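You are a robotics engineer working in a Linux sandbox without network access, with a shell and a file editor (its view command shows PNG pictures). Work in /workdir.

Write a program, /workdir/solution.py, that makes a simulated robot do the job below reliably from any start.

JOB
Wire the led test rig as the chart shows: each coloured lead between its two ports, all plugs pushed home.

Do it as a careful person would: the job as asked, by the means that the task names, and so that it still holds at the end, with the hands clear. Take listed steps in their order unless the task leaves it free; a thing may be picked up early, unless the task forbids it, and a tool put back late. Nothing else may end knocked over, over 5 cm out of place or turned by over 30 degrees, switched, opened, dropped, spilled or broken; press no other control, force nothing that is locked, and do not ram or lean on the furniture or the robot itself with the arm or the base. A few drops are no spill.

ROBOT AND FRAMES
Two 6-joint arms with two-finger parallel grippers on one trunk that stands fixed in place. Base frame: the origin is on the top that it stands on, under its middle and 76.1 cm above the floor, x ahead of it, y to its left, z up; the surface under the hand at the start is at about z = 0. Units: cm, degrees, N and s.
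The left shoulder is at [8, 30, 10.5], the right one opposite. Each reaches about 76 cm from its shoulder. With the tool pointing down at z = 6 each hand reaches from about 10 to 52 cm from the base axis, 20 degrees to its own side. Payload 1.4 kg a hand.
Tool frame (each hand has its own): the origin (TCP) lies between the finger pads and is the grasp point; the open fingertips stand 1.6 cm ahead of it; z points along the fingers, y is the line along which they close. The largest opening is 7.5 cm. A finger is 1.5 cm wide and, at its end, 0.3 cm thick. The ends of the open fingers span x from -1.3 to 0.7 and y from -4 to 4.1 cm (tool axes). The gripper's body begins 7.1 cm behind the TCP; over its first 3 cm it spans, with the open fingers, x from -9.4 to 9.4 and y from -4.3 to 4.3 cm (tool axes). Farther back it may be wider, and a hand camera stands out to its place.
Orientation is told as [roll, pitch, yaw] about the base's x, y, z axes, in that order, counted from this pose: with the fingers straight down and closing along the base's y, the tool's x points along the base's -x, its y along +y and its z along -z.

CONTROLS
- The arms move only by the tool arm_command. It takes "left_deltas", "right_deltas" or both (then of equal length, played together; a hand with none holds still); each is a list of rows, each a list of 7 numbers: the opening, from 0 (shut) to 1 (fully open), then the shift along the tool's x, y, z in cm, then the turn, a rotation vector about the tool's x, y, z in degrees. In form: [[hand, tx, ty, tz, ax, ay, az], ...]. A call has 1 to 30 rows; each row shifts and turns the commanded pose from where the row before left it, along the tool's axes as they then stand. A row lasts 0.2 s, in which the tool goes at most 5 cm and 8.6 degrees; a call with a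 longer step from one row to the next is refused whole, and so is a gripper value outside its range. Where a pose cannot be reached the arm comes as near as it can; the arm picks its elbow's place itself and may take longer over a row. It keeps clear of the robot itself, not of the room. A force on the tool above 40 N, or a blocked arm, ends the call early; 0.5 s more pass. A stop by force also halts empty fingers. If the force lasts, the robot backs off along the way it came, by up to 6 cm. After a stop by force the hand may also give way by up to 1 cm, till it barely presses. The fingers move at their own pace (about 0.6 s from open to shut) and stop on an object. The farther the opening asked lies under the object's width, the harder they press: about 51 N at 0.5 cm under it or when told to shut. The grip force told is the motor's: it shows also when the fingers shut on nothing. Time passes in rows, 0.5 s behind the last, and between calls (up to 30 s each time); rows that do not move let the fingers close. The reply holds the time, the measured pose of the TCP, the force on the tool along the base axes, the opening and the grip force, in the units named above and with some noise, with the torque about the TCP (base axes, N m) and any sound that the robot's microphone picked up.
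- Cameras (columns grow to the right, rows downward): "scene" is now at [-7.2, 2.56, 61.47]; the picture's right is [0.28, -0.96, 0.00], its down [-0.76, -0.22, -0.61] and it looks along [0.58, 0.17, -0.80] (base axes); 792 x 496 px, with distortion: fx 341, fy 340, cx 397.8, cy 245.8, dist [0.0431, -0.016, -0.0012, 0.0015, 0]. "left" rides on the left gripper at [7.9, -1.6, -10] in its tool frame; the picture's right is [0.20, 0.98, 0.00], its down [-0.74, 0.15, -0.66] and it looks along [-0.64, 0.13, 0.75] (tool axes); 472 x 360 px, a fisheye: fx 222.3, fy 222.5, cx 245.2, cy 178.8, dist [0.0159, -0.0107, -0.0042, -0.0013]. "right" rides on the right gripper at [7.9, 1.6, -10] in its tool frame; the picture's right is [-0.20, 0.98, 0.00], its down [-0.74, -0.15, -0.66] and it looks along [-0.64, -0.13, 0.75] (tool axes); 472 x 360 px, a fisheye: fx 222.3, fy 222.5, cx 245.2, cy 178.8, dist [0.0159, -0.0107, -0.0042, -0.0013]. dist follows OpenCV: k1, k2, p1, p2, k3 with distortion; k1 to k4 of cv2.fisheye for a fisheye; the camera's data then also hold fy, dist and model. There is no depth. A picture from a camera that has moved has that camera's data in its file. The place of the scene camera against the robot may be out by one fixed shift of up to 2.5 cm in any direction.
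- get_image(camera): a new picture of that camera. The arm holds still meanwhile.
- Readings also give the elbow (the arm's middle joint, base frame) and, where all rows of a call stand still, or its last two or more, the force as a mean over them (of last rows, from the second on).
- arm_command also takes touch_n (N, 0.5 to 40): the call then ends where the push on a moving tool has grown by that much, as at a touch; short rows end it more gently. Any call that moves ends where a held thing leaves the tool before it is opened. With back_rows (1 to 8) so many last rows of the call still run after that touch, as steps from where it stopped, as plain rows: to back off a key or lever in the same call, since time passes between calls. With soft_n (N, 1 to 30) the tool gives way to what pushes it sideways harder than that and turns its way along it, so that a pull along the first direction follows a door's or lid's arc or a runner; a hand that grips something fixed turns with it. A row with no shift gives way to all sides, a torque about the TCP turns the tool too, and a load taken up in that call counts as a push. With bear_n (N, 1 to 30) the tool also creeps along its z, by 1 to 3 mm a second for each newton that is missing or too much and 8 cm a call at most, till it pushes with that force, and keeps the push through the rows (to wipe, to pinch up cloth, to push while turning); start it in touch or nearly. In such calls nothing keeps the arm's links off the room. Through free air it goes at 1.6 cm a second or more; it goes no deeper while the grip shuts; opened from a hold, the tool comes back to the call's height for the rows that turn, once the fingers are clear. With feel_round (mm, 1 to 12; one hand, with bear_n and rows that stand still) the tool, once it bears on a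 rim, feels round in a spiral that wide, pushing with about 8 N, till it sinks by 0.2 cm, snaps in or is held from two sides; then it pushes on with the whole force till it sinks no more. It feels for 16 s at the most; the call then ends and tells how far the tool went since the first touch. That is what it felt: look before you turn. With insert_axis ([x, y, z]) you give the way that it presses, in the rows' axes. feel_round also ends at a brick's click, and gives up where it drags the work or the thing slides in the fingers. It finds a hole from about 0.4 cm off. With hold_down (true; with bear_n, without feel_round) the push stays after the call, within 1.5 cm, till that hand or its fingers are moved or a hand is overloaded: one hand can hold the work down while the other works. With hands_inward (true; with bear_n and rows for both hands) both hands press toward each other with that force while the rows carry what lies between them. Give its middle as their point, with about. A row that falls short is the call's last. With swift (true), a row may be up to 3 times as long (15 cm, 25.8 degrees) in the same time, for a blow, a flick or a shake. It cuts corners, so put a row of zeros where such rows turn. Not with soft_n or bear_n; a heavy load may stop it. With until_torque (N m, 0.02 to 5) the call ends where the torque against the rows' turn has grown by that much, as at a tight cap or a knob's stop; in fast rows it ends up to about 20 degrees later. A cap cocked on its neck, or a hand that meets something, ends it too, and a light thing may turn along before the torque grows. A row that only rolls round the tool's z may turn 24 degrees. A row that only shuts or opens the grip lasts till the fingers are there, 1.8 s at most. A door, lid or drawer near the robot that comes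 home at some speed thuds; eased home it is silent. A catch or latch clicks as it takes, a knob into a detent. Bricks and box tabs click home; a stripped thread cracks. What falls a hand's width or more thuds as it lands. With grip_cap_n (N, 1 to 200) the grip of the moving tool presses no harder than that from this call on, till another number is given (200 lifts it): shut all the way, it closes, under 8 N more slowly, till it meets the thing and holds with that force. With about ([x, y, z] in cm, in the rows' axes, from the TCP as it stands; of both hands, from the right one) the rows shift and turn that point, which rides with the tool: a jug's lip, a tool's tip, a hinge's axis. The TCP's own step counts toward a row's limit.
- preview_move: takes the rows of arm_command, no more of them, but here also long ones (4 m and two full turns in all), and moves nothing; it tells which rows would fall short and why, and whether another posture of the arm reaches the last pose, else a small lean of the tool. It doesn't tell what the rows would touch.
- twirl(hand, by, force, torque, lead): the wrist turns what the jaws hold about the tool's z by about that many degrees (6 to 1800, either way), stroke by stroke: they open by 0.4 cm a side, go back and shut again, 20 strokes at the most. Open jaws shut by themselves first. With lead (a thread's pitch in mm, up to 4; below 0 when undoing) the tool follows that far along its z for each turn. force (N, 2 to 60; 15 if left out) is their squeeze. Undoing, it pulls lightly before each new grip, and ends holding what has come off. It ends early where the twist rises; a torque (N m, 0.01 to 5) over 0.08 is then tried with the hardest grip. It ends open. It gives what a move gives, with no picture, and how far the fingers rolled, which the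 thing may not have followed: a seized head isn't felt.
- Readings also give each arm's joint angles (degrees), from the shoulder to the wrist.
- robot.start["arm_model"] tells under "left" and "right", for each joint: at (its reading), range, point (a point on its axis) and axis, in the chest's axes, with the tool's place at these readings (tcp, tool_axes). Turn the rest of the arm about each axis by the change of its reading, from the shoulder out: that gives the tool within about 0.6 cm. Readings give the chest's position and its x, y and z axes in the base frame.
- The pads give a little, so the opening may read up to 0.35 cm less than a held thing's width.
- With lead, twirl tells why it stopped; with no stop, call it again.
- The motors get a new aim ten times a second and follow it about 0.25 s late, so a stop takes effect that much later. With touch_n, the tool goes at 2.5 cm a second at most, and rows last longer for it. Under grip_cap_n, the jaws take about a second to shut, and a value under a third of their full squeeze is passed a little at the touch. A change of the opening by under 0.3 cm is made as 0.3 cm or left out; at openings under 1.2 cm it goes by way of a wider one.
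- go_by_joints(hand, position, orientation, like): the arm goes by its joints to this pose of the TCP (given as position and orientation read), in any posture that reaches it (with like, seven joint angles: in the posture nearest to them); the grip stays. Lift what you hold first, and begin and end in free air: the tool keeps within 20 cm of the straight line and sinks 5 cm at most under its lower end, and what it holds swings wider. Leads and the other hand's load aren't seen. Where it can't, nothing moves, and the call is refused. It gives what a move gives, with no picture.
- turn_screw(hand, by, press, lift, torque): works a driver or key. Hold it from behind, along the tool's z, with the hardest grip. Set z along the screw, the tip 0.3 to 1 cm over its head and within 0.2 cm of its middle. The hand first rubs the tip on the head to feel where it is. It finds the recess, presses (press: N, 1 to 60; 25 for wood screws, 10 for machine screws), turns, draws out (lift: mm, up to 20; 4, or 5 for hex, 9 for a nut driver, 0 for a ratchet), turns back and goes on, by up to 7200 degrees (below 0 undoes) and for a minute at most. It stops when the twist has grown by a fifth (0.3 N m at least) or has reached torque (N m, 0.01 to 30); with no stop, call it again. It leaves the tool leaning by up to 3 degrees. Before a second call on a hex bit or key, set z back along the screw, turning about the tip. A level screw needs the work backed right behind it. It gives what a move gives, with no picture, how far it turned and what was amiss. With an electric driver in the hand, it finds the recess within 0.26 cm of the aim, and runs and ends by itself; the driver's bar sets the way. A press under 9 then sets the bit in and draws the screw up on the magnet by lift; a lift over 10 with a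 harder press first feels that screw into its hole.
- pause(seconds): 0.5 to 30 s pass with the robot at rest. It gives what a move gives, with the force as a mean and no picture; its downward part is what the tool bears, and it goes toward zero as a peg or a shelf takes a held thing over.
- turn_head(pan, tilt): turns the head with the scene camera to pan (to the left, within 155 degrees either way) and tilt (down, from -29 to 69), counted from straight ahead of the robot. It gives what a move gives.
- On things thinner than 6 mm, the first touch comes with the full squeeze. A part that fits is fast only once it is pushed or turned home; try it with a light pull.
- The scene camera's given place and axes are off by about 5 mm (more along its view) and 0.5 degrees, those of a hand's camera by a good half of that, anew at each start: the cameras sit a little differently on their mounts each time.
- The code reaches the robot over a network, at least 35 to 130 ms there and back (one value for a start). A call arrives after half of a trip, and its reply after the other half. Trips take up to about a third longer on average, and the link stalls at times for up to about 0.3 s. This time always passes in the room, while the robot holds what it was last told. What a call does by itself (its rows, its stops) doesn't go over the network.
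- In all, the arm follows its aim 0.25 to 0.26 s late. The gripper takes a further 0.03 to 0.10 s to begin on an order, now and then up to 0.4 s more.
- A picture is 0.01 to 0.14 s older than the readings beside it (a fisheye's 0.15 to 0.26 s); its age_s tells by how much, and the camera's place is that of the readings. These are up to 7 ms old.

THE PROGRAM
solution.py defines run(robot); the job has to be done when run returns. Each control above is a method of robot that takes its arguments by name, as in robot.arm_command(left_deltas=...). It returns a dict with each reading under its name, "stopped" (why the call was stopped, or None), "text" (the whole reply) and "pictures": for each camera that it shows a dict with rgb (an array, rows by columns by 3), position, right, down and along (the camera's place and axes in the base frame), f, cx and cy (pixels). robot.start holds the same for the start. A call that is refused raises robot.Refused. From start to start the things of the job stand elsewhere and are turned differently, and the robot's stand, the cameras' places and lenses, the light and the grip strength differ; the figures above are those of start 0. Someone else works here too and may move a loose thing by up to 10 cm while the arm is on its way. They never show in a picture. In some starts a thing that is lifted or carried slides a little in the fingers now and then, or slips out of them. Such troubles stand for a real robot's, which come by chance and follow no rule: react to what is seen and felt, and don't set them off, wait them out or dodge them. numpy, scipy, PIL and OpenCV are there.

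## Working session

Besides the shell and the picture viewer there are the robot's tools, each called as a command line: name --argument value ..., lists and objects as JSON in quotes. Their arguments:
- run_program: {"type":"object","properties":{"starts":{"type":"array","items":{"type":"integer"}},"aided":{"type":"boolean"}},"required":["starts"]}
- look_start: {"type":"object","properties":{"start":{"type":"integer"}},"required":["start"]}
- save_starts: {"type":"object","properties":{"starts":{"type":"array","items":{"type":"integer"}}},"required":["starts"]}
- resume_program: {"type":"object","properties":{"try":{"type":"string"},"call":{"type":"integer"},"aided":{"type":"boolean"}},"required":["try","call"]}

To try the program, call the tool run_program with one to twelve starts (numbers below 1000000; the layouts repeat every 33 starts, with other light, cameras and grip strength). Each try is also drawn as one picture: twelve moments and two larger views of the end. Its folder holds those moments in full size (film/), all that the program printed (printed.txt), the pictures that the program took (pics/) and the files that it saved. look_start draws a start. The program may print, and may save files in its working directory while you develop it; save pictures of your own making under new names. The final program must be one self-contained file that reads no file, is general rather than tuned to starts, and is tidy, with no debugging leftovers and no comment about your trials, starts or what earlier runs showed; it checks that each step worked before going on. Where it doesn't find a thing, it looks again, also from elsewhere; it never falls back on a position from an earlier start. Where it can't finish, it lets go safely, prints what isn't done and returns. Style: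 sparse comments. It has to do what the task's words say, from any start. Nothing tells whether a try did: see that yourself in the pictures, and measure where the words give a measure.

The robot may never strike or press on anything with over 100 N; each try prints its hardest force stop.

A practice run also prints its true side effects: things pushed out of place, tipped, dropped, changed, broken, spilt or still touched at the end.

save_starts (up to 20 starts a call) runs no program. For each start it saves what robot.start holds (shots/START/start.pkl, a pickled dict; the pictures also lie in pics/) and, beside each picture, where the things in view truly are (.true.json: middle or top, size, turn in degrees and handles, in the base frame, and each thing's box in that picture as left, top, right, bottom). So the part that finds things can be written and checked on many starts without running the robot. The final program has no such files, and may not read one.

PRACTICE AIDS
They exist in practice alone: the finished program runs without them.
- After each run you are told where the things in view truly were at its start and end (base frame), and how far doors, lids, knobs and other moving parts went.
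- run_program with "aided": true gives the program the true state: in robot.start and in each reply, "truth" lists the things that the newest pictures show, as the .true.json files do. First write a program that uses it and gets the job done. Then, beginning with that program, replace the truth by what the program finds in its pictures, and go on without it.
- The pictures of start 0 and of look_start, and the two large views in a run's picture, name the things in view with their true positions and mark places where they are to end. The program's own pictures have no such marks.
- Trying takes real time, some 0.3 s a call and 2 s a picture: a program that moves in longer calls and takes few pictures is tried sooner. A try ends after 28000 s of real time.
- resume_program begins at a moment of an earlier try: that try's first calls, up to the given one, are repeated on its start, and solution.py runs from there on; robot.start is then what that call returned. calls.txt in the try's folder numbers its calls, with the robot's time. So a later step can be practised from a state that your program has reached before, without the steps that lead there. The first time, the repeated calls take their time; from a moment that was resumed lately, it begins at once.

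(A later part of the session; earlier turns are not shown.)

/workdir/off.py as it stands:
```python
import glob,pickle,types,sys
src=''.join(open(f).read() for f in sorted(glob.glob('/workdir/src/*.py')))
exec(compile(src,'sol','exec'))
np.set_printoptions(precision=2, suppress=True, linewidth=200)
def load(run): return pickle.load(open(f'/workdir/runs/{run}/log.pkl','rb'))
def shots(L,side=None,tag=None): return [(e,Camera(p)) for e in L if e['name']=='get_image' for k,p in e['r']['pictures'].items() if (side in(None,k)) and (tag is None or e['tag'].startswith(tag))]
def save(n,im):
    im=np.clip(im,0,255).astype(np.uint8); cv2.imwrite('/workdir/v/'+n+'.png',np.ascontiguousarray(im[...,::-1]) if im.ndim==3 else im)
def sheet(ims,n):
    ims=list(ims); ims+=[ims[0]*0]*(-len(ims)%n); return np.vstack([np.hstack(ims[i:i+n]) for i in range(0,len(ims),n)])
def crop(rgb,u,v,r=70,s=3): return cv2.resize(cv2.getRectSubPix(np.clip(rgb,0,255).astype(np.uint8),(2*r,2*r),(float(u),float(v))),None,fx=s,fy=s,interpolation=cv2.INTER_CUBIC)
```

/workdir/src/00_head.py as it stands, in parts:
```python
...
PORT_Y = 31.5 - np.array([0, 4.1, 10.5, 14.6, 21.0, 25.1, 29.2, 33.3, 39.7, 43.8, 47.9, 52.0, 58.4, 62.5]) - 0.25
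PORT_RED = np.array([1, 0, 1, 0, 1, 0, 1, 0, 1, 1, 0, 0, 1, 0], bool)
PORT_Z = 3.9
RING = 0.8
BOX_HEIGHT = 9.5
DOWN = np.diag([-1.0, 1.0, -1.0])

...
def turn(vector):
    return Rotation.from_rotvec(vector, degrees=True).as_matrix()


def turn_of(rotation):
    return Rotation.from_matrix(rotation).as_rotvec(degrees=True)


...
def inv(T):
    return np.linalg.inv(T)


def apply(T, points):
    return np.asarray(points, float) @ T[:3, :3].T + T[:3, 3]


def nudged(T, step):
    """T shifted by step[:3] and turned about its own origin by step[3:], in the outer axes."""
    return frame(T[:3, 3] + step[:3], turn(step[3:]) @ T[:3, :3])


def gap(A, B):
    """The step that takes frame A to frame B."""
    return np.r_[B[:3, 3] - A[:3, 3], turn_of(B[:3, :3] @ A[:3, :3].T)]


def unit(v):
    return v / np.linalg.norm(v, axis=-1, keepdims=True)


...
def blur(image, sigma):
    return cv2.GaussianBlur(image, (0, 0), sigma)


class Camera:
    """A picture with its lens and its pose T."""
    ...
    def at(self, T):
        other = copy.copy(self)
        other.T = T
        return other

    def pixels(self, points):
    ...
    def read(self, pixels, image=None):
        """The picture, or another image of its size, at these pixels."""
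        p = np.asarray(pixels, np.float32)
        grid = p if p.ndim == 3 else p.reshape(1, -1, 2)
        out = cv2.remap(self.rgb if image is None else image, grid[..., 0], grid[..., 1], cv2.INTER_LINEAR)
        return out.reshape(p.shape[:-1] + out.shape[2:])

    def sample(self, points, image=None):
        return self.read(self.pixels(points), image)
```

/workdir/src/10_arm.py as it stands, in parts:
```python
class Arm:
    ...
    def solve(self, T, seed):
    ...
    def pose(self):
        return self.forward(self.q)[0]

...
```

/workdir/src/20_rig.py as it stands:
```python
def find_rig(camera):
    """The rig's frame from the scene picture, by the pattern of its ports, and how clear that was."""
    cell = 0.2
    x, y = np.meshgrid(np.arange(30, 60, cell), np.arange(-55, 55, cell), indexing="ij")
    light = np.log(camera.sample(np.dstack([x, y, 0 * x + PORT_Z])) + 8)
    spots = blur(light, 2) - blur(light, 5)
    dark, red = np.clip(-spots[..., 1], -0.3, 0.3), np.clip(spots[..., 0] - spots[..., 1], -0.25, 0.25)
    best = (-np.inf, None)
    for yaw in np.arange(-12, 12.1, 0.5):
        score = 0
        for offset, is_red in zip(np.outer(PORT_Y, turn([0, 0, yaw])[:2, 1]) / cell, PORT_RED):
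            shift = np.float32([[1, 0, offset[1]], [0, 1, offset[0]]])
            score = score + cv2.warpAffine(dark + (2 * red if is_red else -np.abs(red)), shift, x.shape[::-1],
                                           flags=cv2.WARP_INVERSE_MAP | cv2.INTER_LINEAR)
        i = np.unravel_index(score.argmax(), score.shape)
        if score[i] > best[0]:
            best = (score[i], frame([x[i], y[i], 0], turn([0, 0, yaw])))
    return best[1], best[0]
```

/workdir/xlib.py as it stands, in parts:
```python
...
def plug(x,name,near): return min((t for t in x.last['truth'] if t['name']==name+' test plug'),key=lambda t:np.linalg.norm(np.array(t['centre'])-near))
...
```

View /workdir/v/b.png

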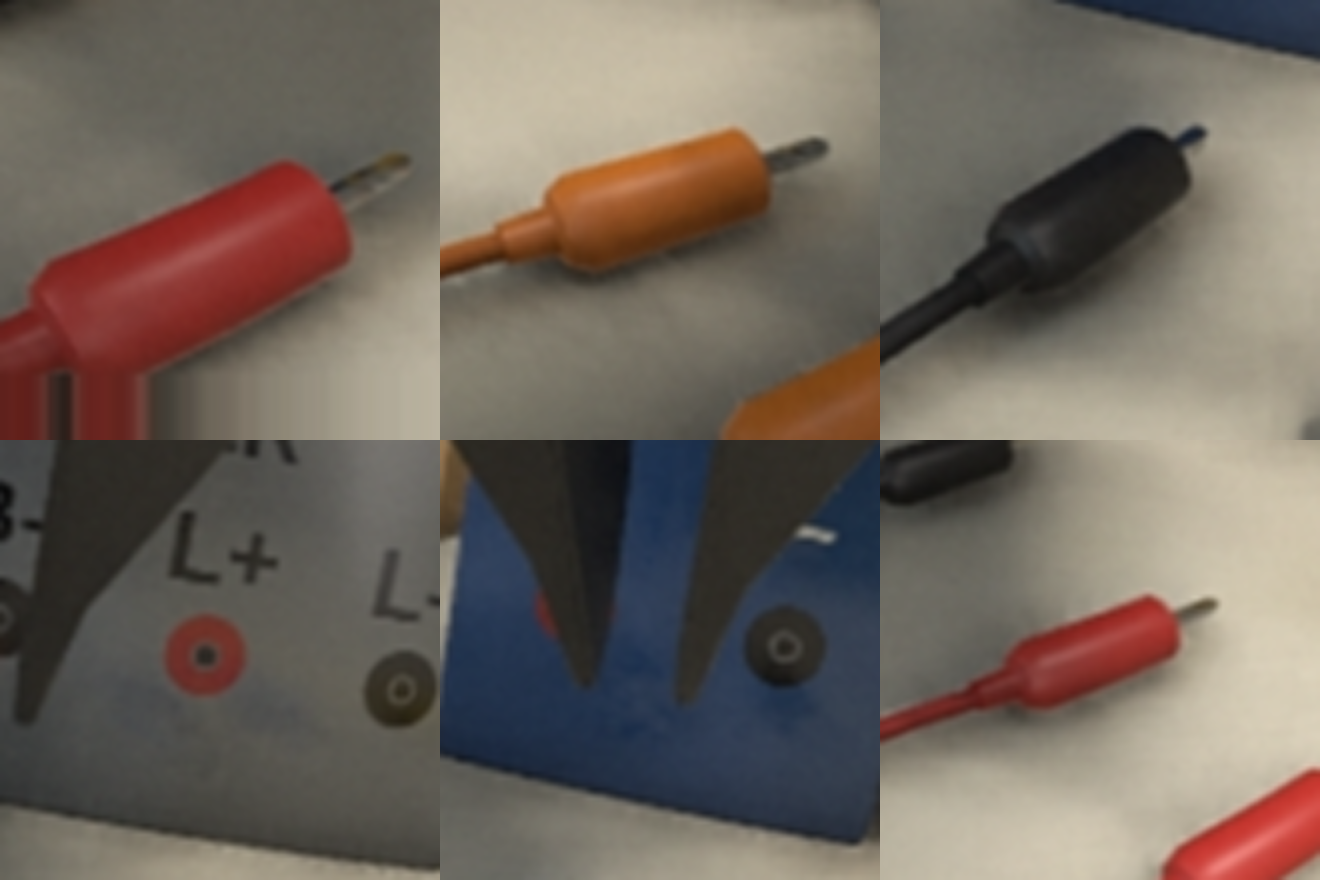

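```bash
cd /workdir && cat > src/30_face.py <<'E'


class Face:
    """The front of the boxes as a flat picture, against which a hand camera finds its own pose."""

    CELL = 0.1
    Y, Z = np.arange(36, -36, -CELL), np.arange(10.5, -1, -CELL)

    def __init__(self):
        y, z = np.meshgrid(self.Y, self.Z)
        self.points = np.dstack([0 * y, y, z])
        away = np.hypot(np.abs(y[..., None] - PORT_Y).min(-1), z - PORT_Z)
        self.inside = sum((y < PORT_Y[a] + BOX_MARGIN - 0.5) & (y > PORT_Y[b] - BOX_MARGIN + 0.5) for a, b in BOXES)
        self.inside = self.inside * (z < BOX_HEIGHT - 0.5) * (z > -0.5)
        self.picture = np.float32(np.dstack([100 * np.clip((RING - away) / self.CELL + 0.5, 0, 1)] * 3))
        self.known = (away < RING + 0.3) & (away > 0.5)

    @staticmethod
    def slide(eye, points):
        """How the points of the face shift in y and z, per cm and degree that the camera is nudged."""
        ray = points - eye
        v = np.stack([np.broadcast_to(e, ray.shape) for e in np.eye(3)] + [np.radians(np.cross(e, ray)) for e in np.eye(3)], -1)
        return v[..., 1:, :] - (ray[..., 1:] / ray[..., :1])[..., None] * v[..., :1, :]

    def search(self, camera, spread):
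        """A rough pose, from the row of red and black rings alone."""
        cell, rng = 0.2, np.random.default_rng(0)
        y, z = np.meshgrid(np.arange(-45, 45, cell), np.arange(-6, 14, cell))
        ports = np.c_[0 * PORT_Y, PORT_Y, 0 * PORT_Y + PORT_Z]
        for scale in (1, 0.3):
            maps = ring_maps(camera.sample(np.dstack([0 * y, y, z])))
            seen = np.flatnonzero(np.abs(PORT_Y - camera.T[1, 3]) < -0.9 * camera.T[0, 3])
            slide = self.slide(camera.T[:3, 3], ports)
            steps = rng.normal(size=(150000, 6)) * scale
            for jitter in (0.2, 0.1, 0.05, 0.02):
                score = -0.02 * np.sum(steps ** 2, 1)
                for i in seen:
                    u, v = np.rint((ports[i, 1:] - steps * spread @ slide[i].T - [y[0, 0], z[0, 0]]) / cell).astype(int).T
                    score += maps[int(PORT_RED[i])][v.clip(0, y.shape[0] - 1), u.clip(0, y.shape[1] - 1)]
                best = steps[np.argsort(-score)[:200]]
                steps = np.vstack([best, np.repeat(best, 100, 0) + rng.normal(size=(20000, 6)) * jitter * scale])
            camera = camera.at(nudged(camera.T, best[0] * spread))
        return camera

    def align(self, camera, prior, spread, levels=(2.0, 2.0, 1.2, 1.2, 0.8, 0.8)):
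        """The pose at which the picture fits the face, and its covariance. What is hidden loses its weight."""
        near = np.flatnonzero(np.abs(self.Y - camera.T[1, 3]) < 4 - 1.2 * camera.T[0, 3])
        part = np.s_[:, near[0]:near[-1] + 1]
        points, known = self.points[part], self.known[part]
        ray = points[1::3, 1::3] - camera.T[:3, 3]
        slide = self.slide(camera.T[:3, 3], points[1::3, 1::3]).reshape(-1, 2, 6)
        worth = np.minimum(unit(ray)[..., 0] * (18 / np.linalg.norm(ray, axis=-1)) ** 2, 1) / 20
        for s in levels:
            want, have = (blur(i, s) - blur(i, 2.2 * s) for i in (self.picture[part], camera.sample(points)))
            gain = blur(want * have * known[..., None], 3 * s) / (blur(want * want * known[..., None], 3 * s) + 0.3)
            error = have - gain * want
            weight = known[..., None] / (blur(error * error * known[..., None], 2 * s) + 0.2 / s ** 2)
            gz, gy = (-g * gain / self.CELL for g in np.gradient(want, axis=(0, 1)))
            sums = [cv2.blur((weight * t).sum(-1), (3, 3))[1::3, 1::3] * 9 * worth / s ** 2
                    for t in (gy * gy, gy * gz, gy * gz, gz * gz, gy * error, gz * error)]
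            sums = np.stack(sums, -1).reshape(-1, 6)
            H = np.einsum("nia,nib->ab", slide, sums[:, :4].reshape(-1, 2, 2) @ slide) + np.diag(spread ** -2)
            g = np.einsum("nia,ni->a", slide, sums[:, 4:]) + gap(camera.T, prior) / spread ** 2
            camera = camera.at(nudged(camera.T, np.linalg.solve(H, g)))
        self.debug = (want, have, gain, error, weight, sums)
        return camera, np.linalg.inv(H)

    def learn(self, cameras):
        """Takes each stretch of the face from the picture that sees it most squarely."""
        shares = np.array([np.exp(-np.abs(self.Y - c.T[1, 3]) / 1.0) for c in cameras])
        shares /= shares.sum(0)
        self.picture = np.float32(sum(c.sample(self.points) * s[:, None] for c, s in zip(cameras, shares)))
        self.known = self.inside > 0
E
python3 - <<'E'
import re
p='/workdir/src/20_rig.py'; s=open(p).read()
s=s.replace('''def find_rig(camera):''','''def ring_maps(image):
    """How much each place of a picture with 0.2 cm cells looks like a black ring, and like a red one."""
    light = np.log(image + 8)
    spots = blur(light, 2) - blur(light, 5)
    dark, red = np.clip(-spots[..., 1], -0.3, 0.3), np.clip(spots[..., 0] - spots[..., 1], -0.25, 0.25)
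    return dark - np.abs(red), dark + 2 * red


def find_rig(camera):''')
s=s.replace('''    light = np.log(camera.sample(np.dstack([x, y, 0 * x + PORT_Z])) + 8)
    spots = blur(light, 2) - blur(light, 5)
    dark, red = np.clip(-spots[..., 1], -0.3, 0.3), np.clip(spots[..., 0] - spots[..., 1], -0.25, 0.25)
    best''','''    maps = ring_maps(camera.sample(np.dstack([x, y, 0 * x + PORT_Z])))
    best''')
s=s.replace("dark + (2 * red if is_red else -np.abs(red))","maps[int(is_red)]")
open(p,'w').write(s)
p='/workdir/src/00_head.py'; s=open(p).read()
s=s.replace("BOX_HEIGHT = 9.5\n","BOXES = [(0, 1), (2, 3), (4, 7), (8, 11), (12, 13)]\nBOX_HEIGHT = 9.5\nBOX_MARGIN = 2.4\n")
open(p,'w').write(s)
E
cat > t4.py <<'E'
from off import *
import time
ims=[]
for s in (0,7,14):
    st,L=load(f'010_start{s}')
    rig,_=find_rig(shots(L,'scene')[0][1])
    F=Face(); cams=[]
    for e,c in shots(L,None,'survey'):
        c=c.at(inv(rig)@c.T); t=time.time()
        c1=F.search(c,np.array([1.5,1.2,1.2,3,3,3])); t1=time.time()
        c2,cov=F.align(c1,c.T,np.array([1.5,1.2,1.2,3,3,3]))
        print(s,gap(c.T,c1.T),gap(c.T,c2.T),np.sqrt(np.diag(cov)),round(t1-t,2),round(time.time()-t1,2)); cams.append(c2)
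        if s==0: ims.append(c2.sample(F.points))
    F.learn(cams); ims.append(F.picture)
ims=[cv2.resize(i,None,fx=2,fy=2,interpolation=cv2.INTER_CUBIC).clip(0,255).astype(np.uint8) for i in ims]
for i in ims:
    for y in PORT_Y: cv2.circle(i,(int((36-y)*20+.5),int((10.5-PORT_Z)*20+.5)),2,(0,255,0),-1)
save('b',sheet(ims[:1]+ims[1:2]+ims[4:],1))
E
python3 t4.py
```

```text
0 [ 1.03 -0.08 -0.85 -2.9   0.61 -2.58] [ 1.1  -0.51 -0.27 -2.54  2.53 -1.88] [0.06 0.02 0.2  0.03 0.59 0.05] 0.22 0.12
0 [ 0.53  0.79 -1.11 -0.44 -0.11 -2.53] [ 1.05  0.59  0.03 -0.6   3.42 -2.26] [0.04 0.01 0.19 0.02 0.54 0.03] 0.41 0.16
0 [-0.48  0.13  0.3  -0.57 -0.88  1.36] [-0.11 -0.09  0.65  0.37  1.07  1.37] [0.1  0.03 0.33 0.04 0.9  0.07] 0.19 0.12
0 [-0.2   0.3   0.06  0.8  -0.16  0.57] [-0.37  0.15  0.12  0.8  -0.22  0.56] [0.09 0.02 0.29 0.03 0.79 0.04] 0.5 0.15
7 [ 1.08  1.59 -0.7   0.07  1.07 -1.42] [ 1.26  1.22 -0.1  -0.81  3.11 -0.6 ] [0.07 0.02 0.23 0.03 0.67 0.05] 0.28 0.11
7 [ 0.97  1.37 -0.67  0.64 -0.02  0.96] [ 1.36  1.88  0.1  -0.22  2.78 -0.22] [0.05 0.01 0.18 0.02 0.5  0.03] 0.22 0.17
7 [ 0.28  0.25  0.61 -1.3  -1.06  4.49] [-0.69  1.33  0.91 -2.53 -0.34  1.95] [0.06 0.02 0.19 0.03 0.53 0.05] 0.22 0.12
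7 [-0.86  1.53  0.9   1.62 -1.35  2.84] [-0.98  2.01  0.27  0.38 -3.16  1.83] [0.07 0.02 0.2  0.02 0.53 0.04] 0.23 0.16
14 [-1.21  0.2   0.93 -0.7  -1.51 -0.02] [-1.12  0.2   1.05 -0.87 -1.04 -0.4 ] [0.14 0.04 0.4  0.05 1.05 0.09] 0.19 0.12
14 [-1.63 -0.67  1.23 -2.48 -0.96  1.27] [-1.76 -0.    0.64 -2.17 -2.48 -0.23] [0.11 0.02 0.33 0.03 0.85 0.05] 0.27 0.16
14 [-0.51  0.15 -0.16 -2.86  1.44  1.87] [-1.02  0.82  0.42 -2.48  2.77  0.64] [0.1  0.03 0.36 0.04 0.97 0.07] 0.19 0.12
14 [-0.68  0.2   0.33 -2.29 -0.77  1.85] [-0.74  0.66  0.22 -2.19 -0.72  0.71] [0.1  0.03 0.33 0.03 0.87 0.06] 0.23 0.16
```

View /workdir/v/b.png

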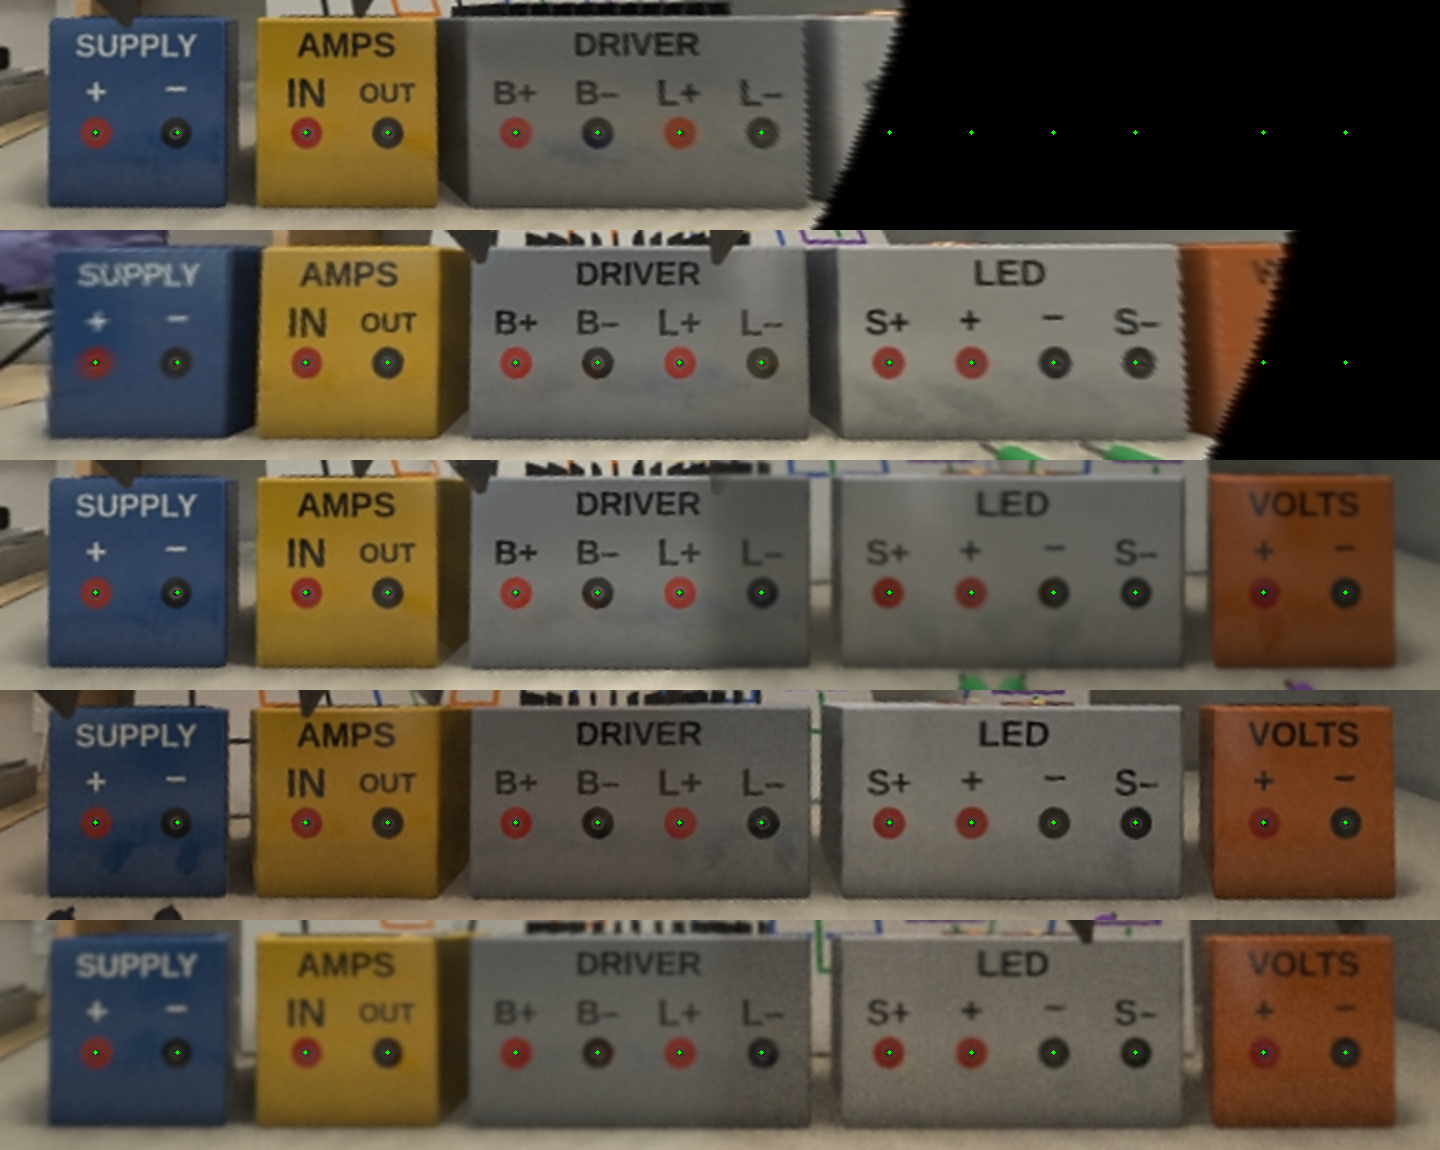

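```bash
cd /workdir && cat > t5.py <<'E'
from off import *
import colorsys,collections
D=collections.defaultdict(list)
for s in range(33):
    st=pickle.load(open(f'shots/{s}/start.pkl','rb'))
    c=Camera(st['pictures']['scene']); rig,_=find_rig(c)
    x,y=np.meshgrid(np.arange(-30,-2,.2),np.arange(35,-35,-.2),indexing='ij')
    im=c.sample(apply(rig,np.dstack([x,y,0*x+.6]))); w=np.median(im.reshape(-1,3),0)
    n=im/w; hsv=cv2.cvtColor(np.float32(n),cv2.COLOR_RGB2HSV)
    m=cv2.erode(np.uint8((hsv[...,1]>.4)|(hsv[...,2]<.4)),np.ones((4,4)))
    k,lab=cv2.connectedComponents(m)
    for i in range(1,k):
        if 15<(lab==i).sum()<80:
            col=n[lab==i].mean(0); h,sa,v=colorsys.rgb_to_hsv(*col); h*=360
            name='black' if sa<.3 else 'red' if (h<12 or h>330) else 'orange' if h<38 else 'yellow' if h<80 else 'green' if h<180 else 'blue' if h<245 else 'purple'
            D[name].append([(h+60)%360-60,sa,v,*col])
    D['w'].append(w)
for k,v in D.items(): v=np.array(v); print(k,len(v),np.median(v,0),np.percentile(v,2,0)[:3],np.percentile(v,98,0)[:3])
E
python3 t5.py; python3 - <<'E'
import pickle
st=pickle.load(open('/workdir/shots/0/start.pkl','rb')); import json; print(json.load(open('/workdir/shots/0/pics/000_scene.true.json'))[1] if 1 else '')
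E
```

```text
black 73 [220.85   0.05   0.25   0.24   0.25   0.25] [-36.16   0.01   0.17] [276.85   0.11   0.31]
red 66 [-0.38  0.6   0.9   0.9   0.36  0.36] [-2.55  0.54  0.64] [1.03 0.65 0.98]
yellow 64 [51.14  0.64  1.23  1.23  1.12  0.44] [50.5   0.6   1.17] [51.82  0.68  1.31]
orange 66 [25.69  0.66  1.13  1.13  0.71  0.38] [24.6   0.63  1.06] [26.55  0.7   1.23]
blue 66 [223.58   0.65   1.08   0.38   0.57   1.08] [223.11   0.62   1.02] [224.23   0.67   1.18]
purple 60 [261.73   0.53   0.95   0.62   0.44   0.95] [259.09   0.48   0.75] [263.02   0.56   1.1 ]
green 59 [143.34   0.52   0.83   0.39   0.83   0.56] [141.32   0.47   0.69] [145.26   0.56   0.91]
w 33 [165.33 156.76 140.54] [141.09 134.92 119.92] [190.35 178.61 160.24]Traceback (most recent call last):
  File "<stdin>", line 2, in <module>
KeyError: 1
```

```bash
cd /workdir && cat > src/40_plug.py <<'E'


def likeness(camera, colour):
    """For each pixel, how much it looks like a lead of this colour, with the bare table as white."""
    x, y = np.meshgrid(np.arange(-25, -1, 0.5), np.arange(-36, 36, 0.5))
    table = camera.sample(np.dstack([x, y, 0 * x])).reshape(-1, 3)
    table = table[table.min(1) > 0.7 * np.percentile(table.min(1), 99)]
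    hue, saturation, value = cv2.split(cv2.cvtColor(blur(camera.rgb, 0.6) / np.median(table, 0), cv2.COLOR_RGB2HSV))
    if HUES[colour] is None:
        return np.clip(np.log(0.8 / (value + 0.02)) / 1.5, 0, 1.3)
    off = (hue - HUES[colour] + 180) % 360 - 180
    return np.clip(saturation * value / (value + 0.05) / 0.6, 0, 1.2) * np.exp(-(off / 15) ** 4)


def plug_axis(plugs):
    """A plug is told as x, y, z of its body's middle, its heading and its rise."""
    heading, rise = np.radians(plugs[..., 3]), np.radians(plugs[..., 4])
    return np.stack([np.cos(heading) * np.cos(rise), np.sin(heading) * np.cos(rise), np.sin(rise)], -1)


def outline(eye, plugs):
    """Points round the outline of each plug's body as seen from behind, and the outward directions there."""
    centre, axis = plugs[:, None, :3], plug_axis(plugs)[:, None]
    toward = eye - centre
    toward = toward - np.sum(toward * axis, -1, keepdims=True) * axis
    distance = np.linalg.norm(toward, axis=-1, keepdims=True)
    edge = np.arccos(np.minimum(BODY / distance, 0.95))
    front, rear, side = np.linspace(-0.75, 0.75, 6), np.array([-0.8, -0.6, -0.4, 0.4, 0.6, 0.8]), np.repeat([-1, 1], 5)
    angle = np.concatenate([edge * side[:, None], edge * front[:, None], np.pi + (np.pi - edge) * rear[:, None]], 1)
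    along = np.r_[np.tile(np.linspace(BACK + 0.2, FRONT - 0.2, 5), 2), FRONT + 0 * front, BACK + 0 * rear][:, None]
    radial = np.cos(angle) * toward / distance + np.sin(angle) * np.cross(axis, toward / distance)
    points = centre + along * axis + BODY * radial
    tangent = np.where((np.arange(len(along)) < len(side))[:, None], axis, np.cross(axis, radial))
    outward = unit(np.cross(tangent, points - eye))
    return points, outward * np.sign(np.sum(outward * (points - centre), -1, keepdims=True))


def contrast(camera, like, plugs, reach=1.2):
    """How clearly the likeness falls off across each point of the outlines."""
    points, outward = outline(camera.T[:3, 3], plugs)
    step = outward * np.linalg.norm(points - camera.T[:3, 3], axis=-1, keepdims=True) * reach / camera.f[0]
    return camera.sample(points - step, like) - camera.sample(points + step, like)


def climb(score, starts, spread, rounds=7):
    """The best place near the starts, by ever finer random steps."""
    rng = np.random.default_rng(0)
    best = np.atleast_2d(starts)
    for n in range(rounds):
        tried = np.vstack([best, best[rng.integers(len(best), size=500)] + rng.normal(size=(500, len(spread))) * spread * 0.62 ** n])
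        scores = score(tried, n)
        best = tried[np.argsort(-scores)[:12]]
    return best.mean(0), scores.max()


def fit_plug(camera, like, guess, doubt):
    """The plug near the guess whose outline fits the picture best, and how well it fits."""
    def score(plugs, n):
        return contrast(camera, like, plugs, max(3.0 * 0.7 ** n, 1.0)).mean(1) - 0.01 * np.sum(((plugs - guess) / doubt) ** 2, 1)
    return climb(score, guess, doubt)
E
python3 - <<'E'
p='/workdir/src/00_head.py'; s=open(p).read()
s=s.replace("DOWN =",'''HUES = {"black": None, "red": 0, "orange": 26, "yellow": 51, "green": 143, "blue": 223, "purple": 262}
BODY, FRONT, BACK = 0.65, 1.45, -1.3
DOWN =''').replace("PORT_Z = 3.9","PORT_Z = 3.7")
open(p,'w').write(s)
E
cat >> off.py <<'E'
SP=np.array([1.5,1.2,1.2,3,3,3])
def survey(L,its=2):
    rig,_=find_rig(shots(L,'scene')[0][1]); F=Face()
    pri=[c.at(inv(rig)@c.T) for e,c in shots(L,None,'survey')]
    cams=[F.align(F.search(c,SP),c.T,SP)[0] for c in pri]
    return rig,F,pri,cams
def tplugs(truth): return [(t['name'].split()[0],np.r_[t['centre'],t.get('yaw_deg',t.get('yaw',0))+90,0]) for t in truth if 'plug' in t['name']]
def draw(im,cam,plug,s=1,off=(0,0),col=(255,0,255)):
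    P,_=outline(cam.T[:3,3],plug[None])
    for u in cam.pixels(P[0]): cv2.circle(im,tuple(int(v) for v in ((u-off+.5)*s-.5).round()),1,col,-1)
def plugcrop(cam,plug,r=35,s=4,extra=()):
    u=cam.pixels(plug[:3]).round(); im=crop(cam.rgb,u[0]-.5,u[1]-.5,r,s)
    for p in extra: draw(im,cam,p,s,u-r,(0,255,255))
    draw(im,cam,plug,s,u-r); return im[::-1,::-1] if cam.fisheye else im
E
python3 - <<'E'
import pickle
st=pickle.load(open('/workdir/runs/010_start0/log.pkl','rb'))[0]; print(st['truth'][1])
E
```

```text
{'name': 'black test plug', 'centre': [37.4, 39.5, 0.6], 'size': [1.3, 1.3, 5.0], 'yaw': -111.0, 'tilt': 90, 'foot_top_z': [0.0, 1.3]}
```

```bash
cd /workdir && cat > t6.py <<'E'
from off import *
import time
ims=[]
for s in (0,7,14):
    st,L=load(f'010_start{s}')
    rig,F,pri,cams=survey(L)
    for it in range(3):
        F.learn(cams); cams=[F.align(c,p.T,SP)[0] for c,p in zip(cams,pri)]
        print(s,it,*[gap(p.T,c.T)[[2,4]] for c,p in zip(cams,pri)])
    for side,k in(('left',1),('right',3)):
        err=gap(pri[k].T,cams[k].T)
        for e,c in shots(L,side)[2:]:
            c=c.at(inv(rig)@c.T)
            c2,cov=F.align(c.at(nudged(c.T,err)),nudged(c.T,err),SP,(4,4,3,3,2,2,1.2,1.2,.8,.8))
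            err=gap(c.T,c2.T); print(s,side,e['tag'],err,np.sqrt(np.diag(cov)))
            if s==0 and side=='left':
                w=F.debug; im=c2.sample(F.points); ims.append(im*.7+F.picture*.3)
save('b',sheet([cv2.resize(i,None,fx=2,fy=2) for i in ims],1)[:,:1100])
E
python3 t6.py
```

```text
0 0 [-0.45  2.59] [-0.21  3.31] [0.5 1.2] [-0.11 -0.31]
0 1 [-0.45  2.59] [-0.25  3.21] [0.47 1.15] [-0.15 -0.42]
0 2 [-0.45  2.59] [-0.28  3.1 ] [0.45 1.09] [-0.17 -0.48]
0 left top [ 1.43  0.3  -0.67 -1.56  1.62 -0.12] [0.01 0.01 0.02 0.02 0.06 0.02]
0 left top [ 1.95 -0.28 -0.68 -2.76  1.81 -0.04] [0.03 0.04 0.04 0.05 0.1  0.07]
0 left top2 [ 1.23  0.05 -0.41 -3.04  1.99 -1.27] [0.01 0.01 0.02 0.01 0.05 0.02]
0 left top2 [ 1.4   0.17 -0.61 -1.88  2.1  -0.26] [0.01 0.01 0.02 0.01 0.05 0.02]
0 left near [ 1.01  0.42 -0.67 -1.43  1.41 -0.64] [0.   0.   0.01 0.01 0.05 0.01]
0 left near [ 1.28 -0.22 -0.47 -2.47  1.45 -0.95] [0.   0.01 0.01 0.01 0.04 0.01]
0 left near [ 1.5  -0.98 -0.5  -3.04  0.66 -0.54] [0.01 0.01 0.02 0.02 0.05 0.03]
0 right top [ 0.22  0.3   0.07  0.89 -0.16  0.4 ] [0.03 0.02 0.04 0.03 0.09 0.03]
0 right top [0.5  0.05 0.15 1.13 0.06 0.63] [0.03 0.03 0.03 0.04 0.08 0.05]
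0 right top2 [ 0.41 -0.21  0.52  0.51  1.48  0.79] [0.03 0.03 0.05 0.03 0.12 0.05]
0 right top2 [ 0.04  0.38  0.17  1.09 -0.01  0.68] [0.01 0.02 0.03 0.02 0.07 0.04]
0 right near [-0.35  0.09 -0.13  0.6  -0.54  0.51] [0.   0.01 0.02 0.01 0.06 0.02]
0 right near [-0.12 -0.02  0.11  0.72 -0.39  1.13] [0.   0.01 0.02 0.01 0.06 0.02]
0 right near [ 0.14  0.16  0.23  0.49 -0.5   1.02] [0.02 0.01 0.02 0.02 0.07 0.04]
7 0 [-0.25  3.23] [-0.19  2.49] [ 0.74 -0.26] [ 0.16 -2.95]
7 1 [-0.25  3.24] [-0.29  2.19] [ 0.73 -0.29] [ 0.17 -2.93]
7 2 [-0.25  3.25] [-0.37  1.97] [ 0.72 -0.32] [ 0.18 -2.88]
7 left top [ 1.53  1.66 -0.95  0.14  1.65  0.97] [0.02 0.01 0.02 0.02 0.06 0.02]
7 left top [ 1.89  1.21 -0.79 -0.71  2.86  0.97] [0.02 0.02 0.02 0.02 0.06 0.03]
7 left top2 [ 1.53  1.91 -0.56 -0.8   2.75 -0.01] [0.01 0.01 0.02 0.01 0.05 0.02]
7 left top2 [ 1.44  1.59 -0.61  0.1   2.38  0.98] [0.01 0.01 0.03 0.01 0.06 0.02]
7 left near [ 1.25  1.86 -0.89 -0.09  1.24  0.65] [0.   0.   0.01 0.01 0.04 0.01]
7 left near [ 1.33  1.33 -0.44 -0.81  2.34  0.38] [0.   0.01 0.01 0.01 0.05 0.01]
7 left near [ 1.38  0.59 -0.34 -1.33  2.57  0.79] [0.01 0.01 0.02 0.02 0.06 0.04]
7 right top [-0.37  2.62 -0.59  0.58 -3.78  1.99] [0.02 0.02 0.03 0.02 0.07 0.03]
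7 right top [-0.21  2.67 -0.85 -0.84 -4.06  2.68] [0.08 0.08 0.1  0.09 0.23 0.11]
7 right top2 [-0.68  2.61 -0.76 -1.91 -4.59  2.14] [0.08 0.07 0.14 0.06 0.32 0.12]
7 right top2 [-0.59  2.14 -0.21  0.66 -2.5   2.65] [0.01 0.02 0.03 0.02 0.08 0.04]
7 right near [-0.64  2.15 -0.13  0.03 -3.29  1.51] [0.   0.01 0.02 0.01 0.06 0.02]
7 right near [-0.32  1.62  0.19 -1.67 -2.67  1.9 ] [0.   0.01 0.02 0.01 0.05 0.02]
7 right near [-0.21  1.49  0.3  -3.17 -2.34  1.69] [0.01 0.01 0.02 0.02 0.06 0.04]
14 0 [ 0.89 -0.95] [ 0.34 -2.76] [0.23 2.79] [-0.09 -1.01]
14 1 [ 0.88 -0.97] [ 0.26 -2.97] [0.21 2.73] [-0.16 -1.21]
14 2 [ 0.87 -1.01] [ 0.2  -3.11] [0.19 2.68] [-0.22 -1.34]
14 left top [-1.31  0.12 -0.43 -1.8  -3.4  -0.8 ] [0.02 0.02 0.03 0.02 0.08 0.03]
14 left top [-0.39  0.35 -0.31 -0.52 -2.44 -0.7 ] [0.03 0.03 0.03 0.03 0.08 0.04]
14 left top2 [-0.88  0.56  0.17 -0.75 -2.19 -1.67] [0.01 0.02 0.03 0.02 0.07 0.03]
14 left top2 [-0.97  0.3   0.01 -1.66 -2.61 -0.14] [0.01 0.02 0.03 0.01 0.08 0.03]
14 left near [-1.68  0.11 -0.22 -1.25 -3.7  -0.39] [0.   0.01 0.02 0.01 0.05 0.01]
14 left near [-1.07  0.14  0.27 -0.76 -2.66 -0.4 ] [0.   0.01 0.02 0.01 0.06 0.02]
14 left near [-0.68 -0.15  0.49  0.38 -1.77  0.27] [0.01 0.01 0.03 0.02 0.08 0.04]
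14 right top [-0.79  1.61 -0.71 -2.63 -2.31  0.63] [0.03 0.03 0.04 0.03 0.1  0.04]
14 right top [-0.15  0.84 -0.41 -2.22  0.27  1.45] [0.03 0.04 0.04 0.04 0.1  0.06]
14 right top2 [-0.18  1.03  0.11 -2.58  1.14  1.21] [0.03 0.02 0.05 0.02 0.13 0.05]
14 right top2 [-0.68  0.7  -0.67 -2.06 -1.41  1.89] [0.01 0.02 0.03 0.02 0.07 0.04]
14 right near [-0.68  0.82 -0.56 -2.23 -1.71  0.76] [0.   0.01 0.02 0.01 0.07 0.02]
14 right near [-0.59  0.81 -0.21 -2.31 -0.26  1.13] [0.01 0.01 0.02 0.01 0.07 0.02]
14 right near [-0.41  1.05 -0.09 -2.6   0.69  1.28] [0.02 0.02 0.03 0.03 0.09 0.05]
```

View /workdir/v/b.png

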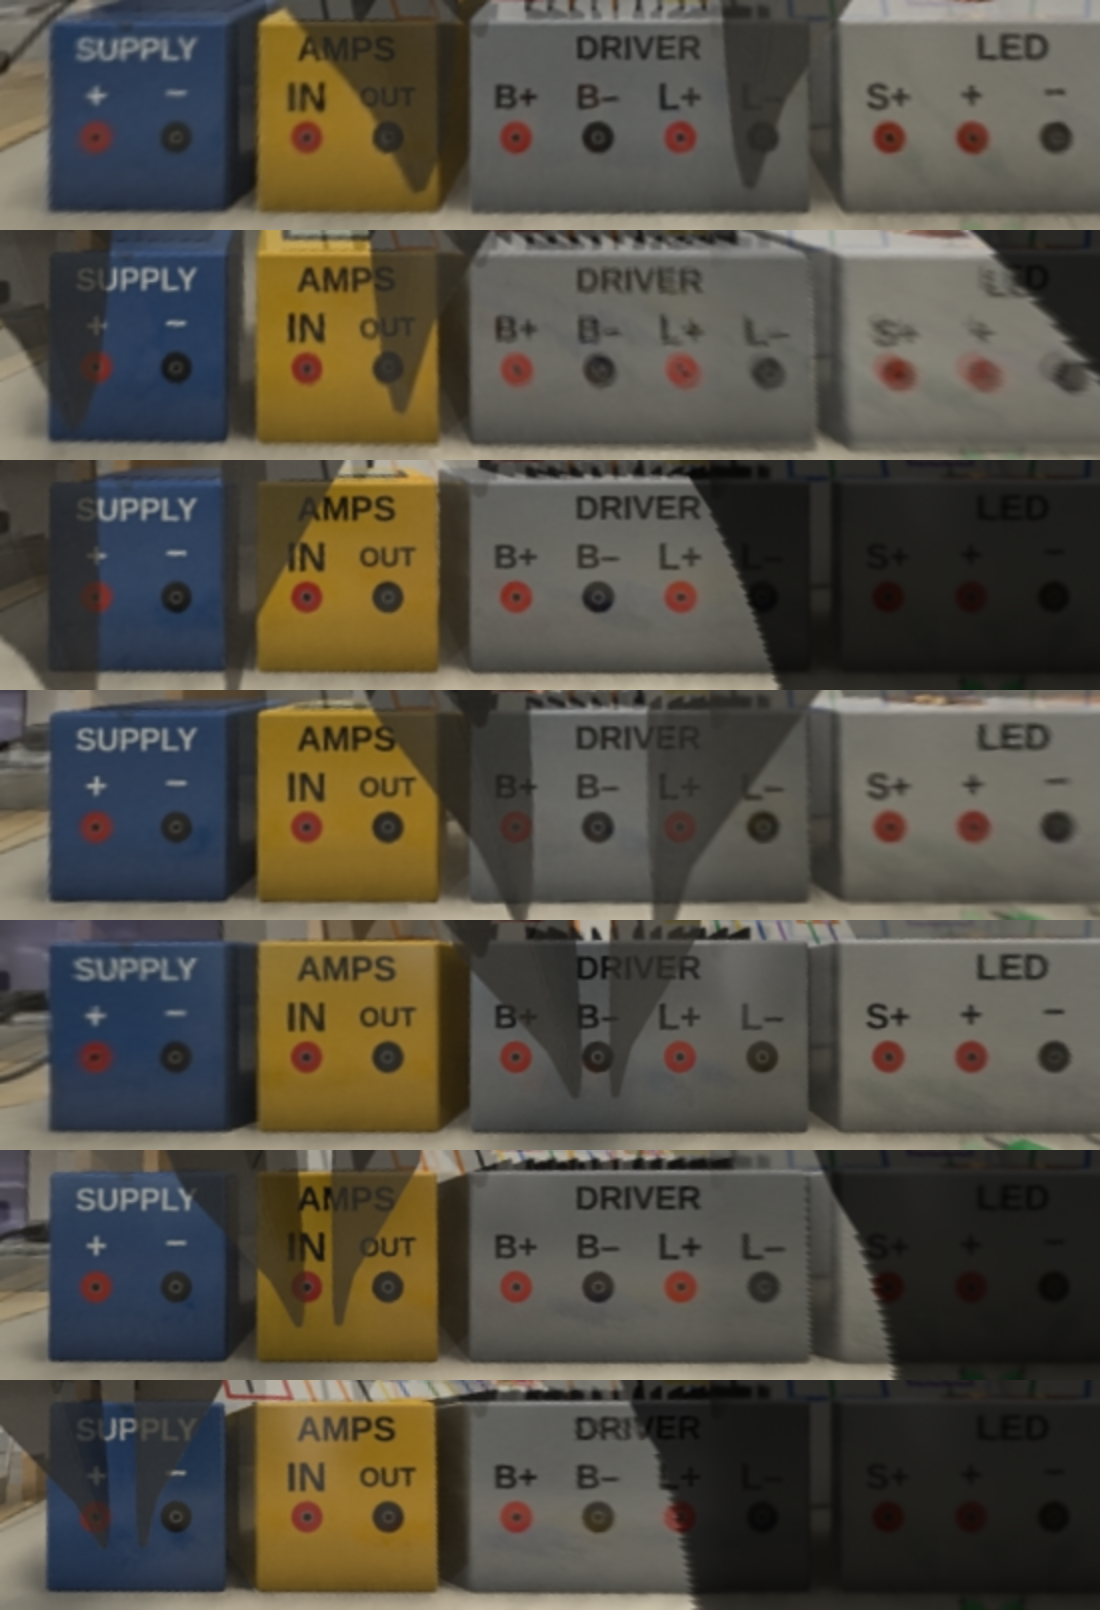

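```bash
cd /workdir && python3 - <<'E'
p='/workdir/src/30_face.py'; s=open(p).read()
s=s.replace("weight = known[..., None] / (blur(error * error * known[..., None], 2 * s) + 0.2 / s ** 2)","weight = known[..., None] / (blur((error ** 2 + 0.1 * (gain * want) ** 2) * known[..., None], 2 * s) + 0.2 / s ** 2)")
s=s.replace("def align(self, camera, prior, spread, levels=(2.0, 2.0, 1.2, 1.2, 0.8, 0.8)):","def align(self, camera, prior, spread, levels=(2.0, 2.0, 1.2, 1.2, 0.8, 0.8), known=None):")
s=s.replace("points, known = self.points[part], self.known[part]","points, known = self.points[part], (self.known if known is None else known)[part]")
s=s.replace('''        shares = np.array([np.exp(-np.abs(self.Y - c.T[1, 3]) / 1.0) for c in cameras])
        shares /= shares.sum(0)
        self.picture = np.float32(sum(c.sample(self.points) * s[:, None] for c, s in zip(cameras, shares)))
        self.known = self.inside > 0
''','''        shares = np.array([np.exp(-np.abs(self.Y - c.T[1, 3]) / 1.0) for c in cameras])
        shares /= shares.sum(0)
        self.picture = np.float32(sum(c.sample(self.points) * s[:, None] for c, s in zip(cameras, shares)))
        self.known = self.inside > 0
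        return shares
''')
open(p,'w').write(s)
E
cat > t6.py <<'E'
from off import *
import time
out={}
for s in (0,7,14,19,23,30):
    st,L=load(f'010_start{s}')
    rig,F,pri,cams=survey(L); rings=F.known.copy(); print(s,'r',np.array([gap(p.T,c.T)[4] for c,p in zip(cams,pri)]))
    for it in range(3):
        sh=F.learn(cams); cams=[F.align(c,p.T,SP,(1.2,1.2,.8),known=rings|(F.known&(k<.1)))[0] for c,p,k in zip(cams,pri,sh)]
        print(s,it,np.array([gap(p.T,c.T)[4] for c,p in zip(cams,pri)]))
    F.learn(cams); V=[]
    for side,k in(('left',1),('right',3)):
        err=gap(pri[k].T,cams[k].T)
        for j,(e,c) in enumerate(shots(L,side)):
            c=c.at(inv(rig)@c.T)
            if j<2: c2=cams[k-1+j]
            else:
                c2,cov=F.align(c.at(nudged(c.T,err)),nudged(c.T,err),SP,(4,4,3,3,2,2,2,1.2,1.2,1.2,.8,.8)); err=gap(c.T,c2.T)
            V.append((side,e['tag'],e['n'],c.T,c2.T))
    out[s]=(rig,F.picture,V)
pickle.dump(out,open('v/track.pkl','wb'))
E
time python3 t6.py
```

```text
0 r [ 2.76  3.01  1.34 -0.09]
0 0 [ 1.96  1.02 -0.45 -0.1 ]
0 1 [ 1.52  0.97 -0.64 -0.91]
0 2 [ 1.41  0.78 -1.01 -1.02]
7 r [ 3.12  2.62 -0.39 -2.73]
7 0 [ 2.8   0.6  -1.97 -2.63]
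7 1 [ 2.36  0.51 -2.27 -3.52]
7 2 [ 2.19  0.22 -2.8  -3.45]
14 r [-0.89 -2.35  2.6  -0.52]
14 0 [-1.92 -3.42  1.73 -1.26]
14 1 [-2.49 -3.8   1.16 -1.74]
14 2 [-2.82 -3.99  0.76 -1.93]
19 r [3.91 1.98 2.49 2.23]
19 0 [3.55 0.52 2.14 1.39]
19 1 [3.04 0.33 1.62 0.96]
19 2 [2.86 0.16 1.36 0.9 ]
23 r [3.78 2.8  3.81 0.65]
23 0 [3.64 1.36 2.07 0.53]
23 1 [ 3.3   1.39  1.75 -0.2 ]
23 2 [ 3.2   1.17  1.37 -0.21]
30 r [ 2.68  1.63  2.09 -0.48]
30 0 [ 2.07  0.48  0.61 -0.81]
30 1 [ 1.7   0.39  0.23 -1.48]
30 2 [ 1.53  0.21 -0.17 -1.59]
real	0m46.681s
user	0m50.355s
sys	0m0.504s
```

```bash
cd /workdir && python3 - <<'E'
p='/workdir/src/30_face.py'; s=open(p).read()
a=s.index("        away = np.hypot"); b=s.index("    @staticmethod")
s=s[:a]+'''        ring = RING - np.hypot(np.abs(y[..., None] - PORT_Y).min(-1), z - PORT_Z)
        self.depth = BOX_MARGIN + np.max([np.minimum(PORT_Y[a] - y, y - PORT_Y[b]) for a, b in BOXES], 0)
        shape = sum(np.clip(d / self.CELL + 0.5, 0, 1) for d in (ring, self.depth))
        self.picture = np.float32(np.dstack([100 * shape] * 3))
        self.known = (np.abs(ring) < 0.3) | (np.abs(self.depth) < 0.4) & (z > 0.6) & (z < BOX_HEIGHT - 0.6)

'''+s[b:]
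s=s.replace("self.known = self.inside > 0\n        return shares\n","self.known = (self.depth > 0.5) & (self.points[..., 2] > -0.5) & (self.points[..., 2] < BOX_HEIGHT - 0.5)\n        return shares\n")
open(p,'w').write(s)
E
cat > t6.py <<'E'
from off import *
import time
out={}
for s in (0,7,14,19,23,30):
    st,L=load(f'010_start{s}')
    rig,F,pri,cams=survey(L); rings=F.known&(F.depth>1); print(s,'r',np.array([gap(p.T,c.T)[4] for c,p in zip(cams,pri)]))
    cams=[F.align(c,p.T,SP,(1.2,1.2,.8,.8))[0] for c,p in zip(cams,pri)]; print(s,'r',np.array([gap(p.T,c.T)[4] for c,p in zip(cams,pri)]))
    c0=cams
    for it in range(4):
        sh=F.learn(cams); cams=[F.align(c,p.T,SP,(1.2,1.2,.8),known=rings|(F.known&(k<.1)))[0] for c,p,k in zip(cams,pri,sh)]
    print(s,it,np.array([gap(p.T,c.T)[4] for c,p in zip(cams,pri)]))
    F.learn(cams); V=[]
    for side,k in(('left',1),('right',3)):
        err=gap(pri[k].T,cams[k].T)
        for j,(e,c) in enumerate(shots(L,side)):
            c=c.at(inv(rig)@c.T)
            if j<2: c2=cams[k-1+j]
            else:
                c2,cov=F.align(c.at(nudged(c.T,err)),nudged(c.T,err),SP,(4,4,3,3,2,2,2,1.2,1.2,1.2,.8,.8)); err=gap(c.T,c2.T)
            V.append((side,e['tag'],e['n'],c.T,c2.T))
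    out[s]=(rig,F.picture,V)
pickle.dump(out,open('v/track.pkl','wb'))
E
time python3 t6.py
cat > t7.py <<'E'
from off import *
out=pickle.load(open('v/track.pkl','rb')); ims=[]; R=[]
for s,(rig,pic,V) in out.items():
    st,L=load(f'010_start{s}'); E={e['n']:(e,c) for e,c in shots(L)}; rows=[]
    for side,tag,n,T0,T in V:
        if not tag.startswith('top'): continue
        e,c=E[n]; c=c.at(T)
        for col,p in tplugs(e['r']['truth']):
            g=np.r_[apply(inv(rig),p[:3]),p[3]-turn_of(rig[:3,:3])[2],0]; g[2]=.65
            u=c.pixels(g[:3]); d=np.linalg.norm(g[:3]-T[:3,3])
            if not(40<u[0]<430 and 25<u[1]<175) or d>26 or p[2]>.75: continue
            like=likeness(c,col); f,sc=fit_plug(c,like,g,np.array([.8,.8,.01,5,.1])); f,sc=fit_plug(c,like,f,np.array([.3,.3,.01,5,.1]))
            rows.append([n,*p[:2],*f[:2],f[3]-p[3],sc,*(f[:2]-T[:2,3])/(T[2,3]-.65)])
            if s==7 and len(ims)<24: ims.append(plugcrop(c,f,28,4))
    rows=np.array(rows); rows=rows[rows[:,6]>.25]
    def res(x): return (rows[:,3:5]+x[4]*rows[:,7:9]-(x[3]*(rows[:,1:3]-rig[:2,3])@turn([0,0,x[2]])[:2,:2]+x[:2])).ravel()
    x=least_squares(res,[0,0,0,1,0],loss='soft_l1',f_scale=.1); print(s,len(rows),'shift',x.x[:2],'yaw',x.x[2].round(2),'scale',x.x[3].round(4),'dz',x.x[4].round(2),'mad',np.median(np.abs(x.fun.reshape(-1,2)),0),'head',np.median(rows[:,5]),np.median(np.abs(rows[:,5]-np.median(rows[:,5]))),np.median(rows[:,6]))
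save('b',sheet(ims,6))
E
time python3 t7.py
```

```text
0 r [ 1.54  0.54 -1.   -1.43]
0 r [ 1.53  0.74 -1.04 -1.5 ]
0 3 [ 1.17  0.63 -1.08 -1.15]
7 r [ 1.84 -0.13 -2.81 -2.5 ]
7 r [ 1.83  0.08 -2.84 -2.35]
7 3 [ 1.94  0.42 -2.64 -3.24]
14 r [-2.82 -3.95  0.58 -1.42]
14 r [-2.46 -5.03  0.6  -1.78]
14 3 [-3.31 -4.33  0.25 -2.19]
19 r [ 2.61 -0.09  1.65  1.56]
19 r [ 2.74 -0.07  1.65  1.69]
19 3 [3.09 0.09 4.28 0.58]
23 r [ 2.53  0.57  1.49 -0.64]
23 r [ 2.98  0.52  1.5  -0.54]
23 3 [ 3.26  1.35  0.86 -0.03]
30 r [ 1.61  0.16 -0.32 -0.81]
30 r [ 1.8   0.08 -0.37 -1.19]
30 3 [ 1.29 -0.06 -0.54 -1.93]
0 37 shift [-0.06 -0.29] yaw 0.13 scale 0.9738 dz 0.22 mad [0.03 0.05] head -0.14004860124828156 0.7892428653726249 0.5376615563168317
7 29 shift [-0.68  1.42] yaw 0.28 scale 0.9717 dz 0.13 mad [0.04 0.08] head -0.21254496251602006 0.6573973777536488 0.568942777995361
14 34 shift [-1.49  0.88] yaw 0.23 scale 0.9801 dz 0.32 mad [0.05 0.15] head 0.14783632917877654 1.4243509462626132 0.47422912003112994
19 28 shift [-0.45 -0.62] yaw 0.79 scale 0.9707 dz 0.28 mad [0.12 0.14] head -1.3437897531170355 1.4658173441882005 0.5643122635779105
23 29 shift [-0.51 -0.34] yaw 0.84 scale 0.9869 dz 0.51 mad [0.37 0.45] head -1.7803157983519302 1.611294012199576 0.446456488709992
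30 15 shift [-2.83 -0.63] yaw 0.37 scale 0.945 dz -0.35 mad [0.66 0.1 ] head -1.0118682152172749 2.681222284662655 0.5399786269986011
real	0m51.605s
user	0m54.853s
sys	0m0.498s

real	0m18.884s
user	0m18.119s
sys	0m0.388s
```

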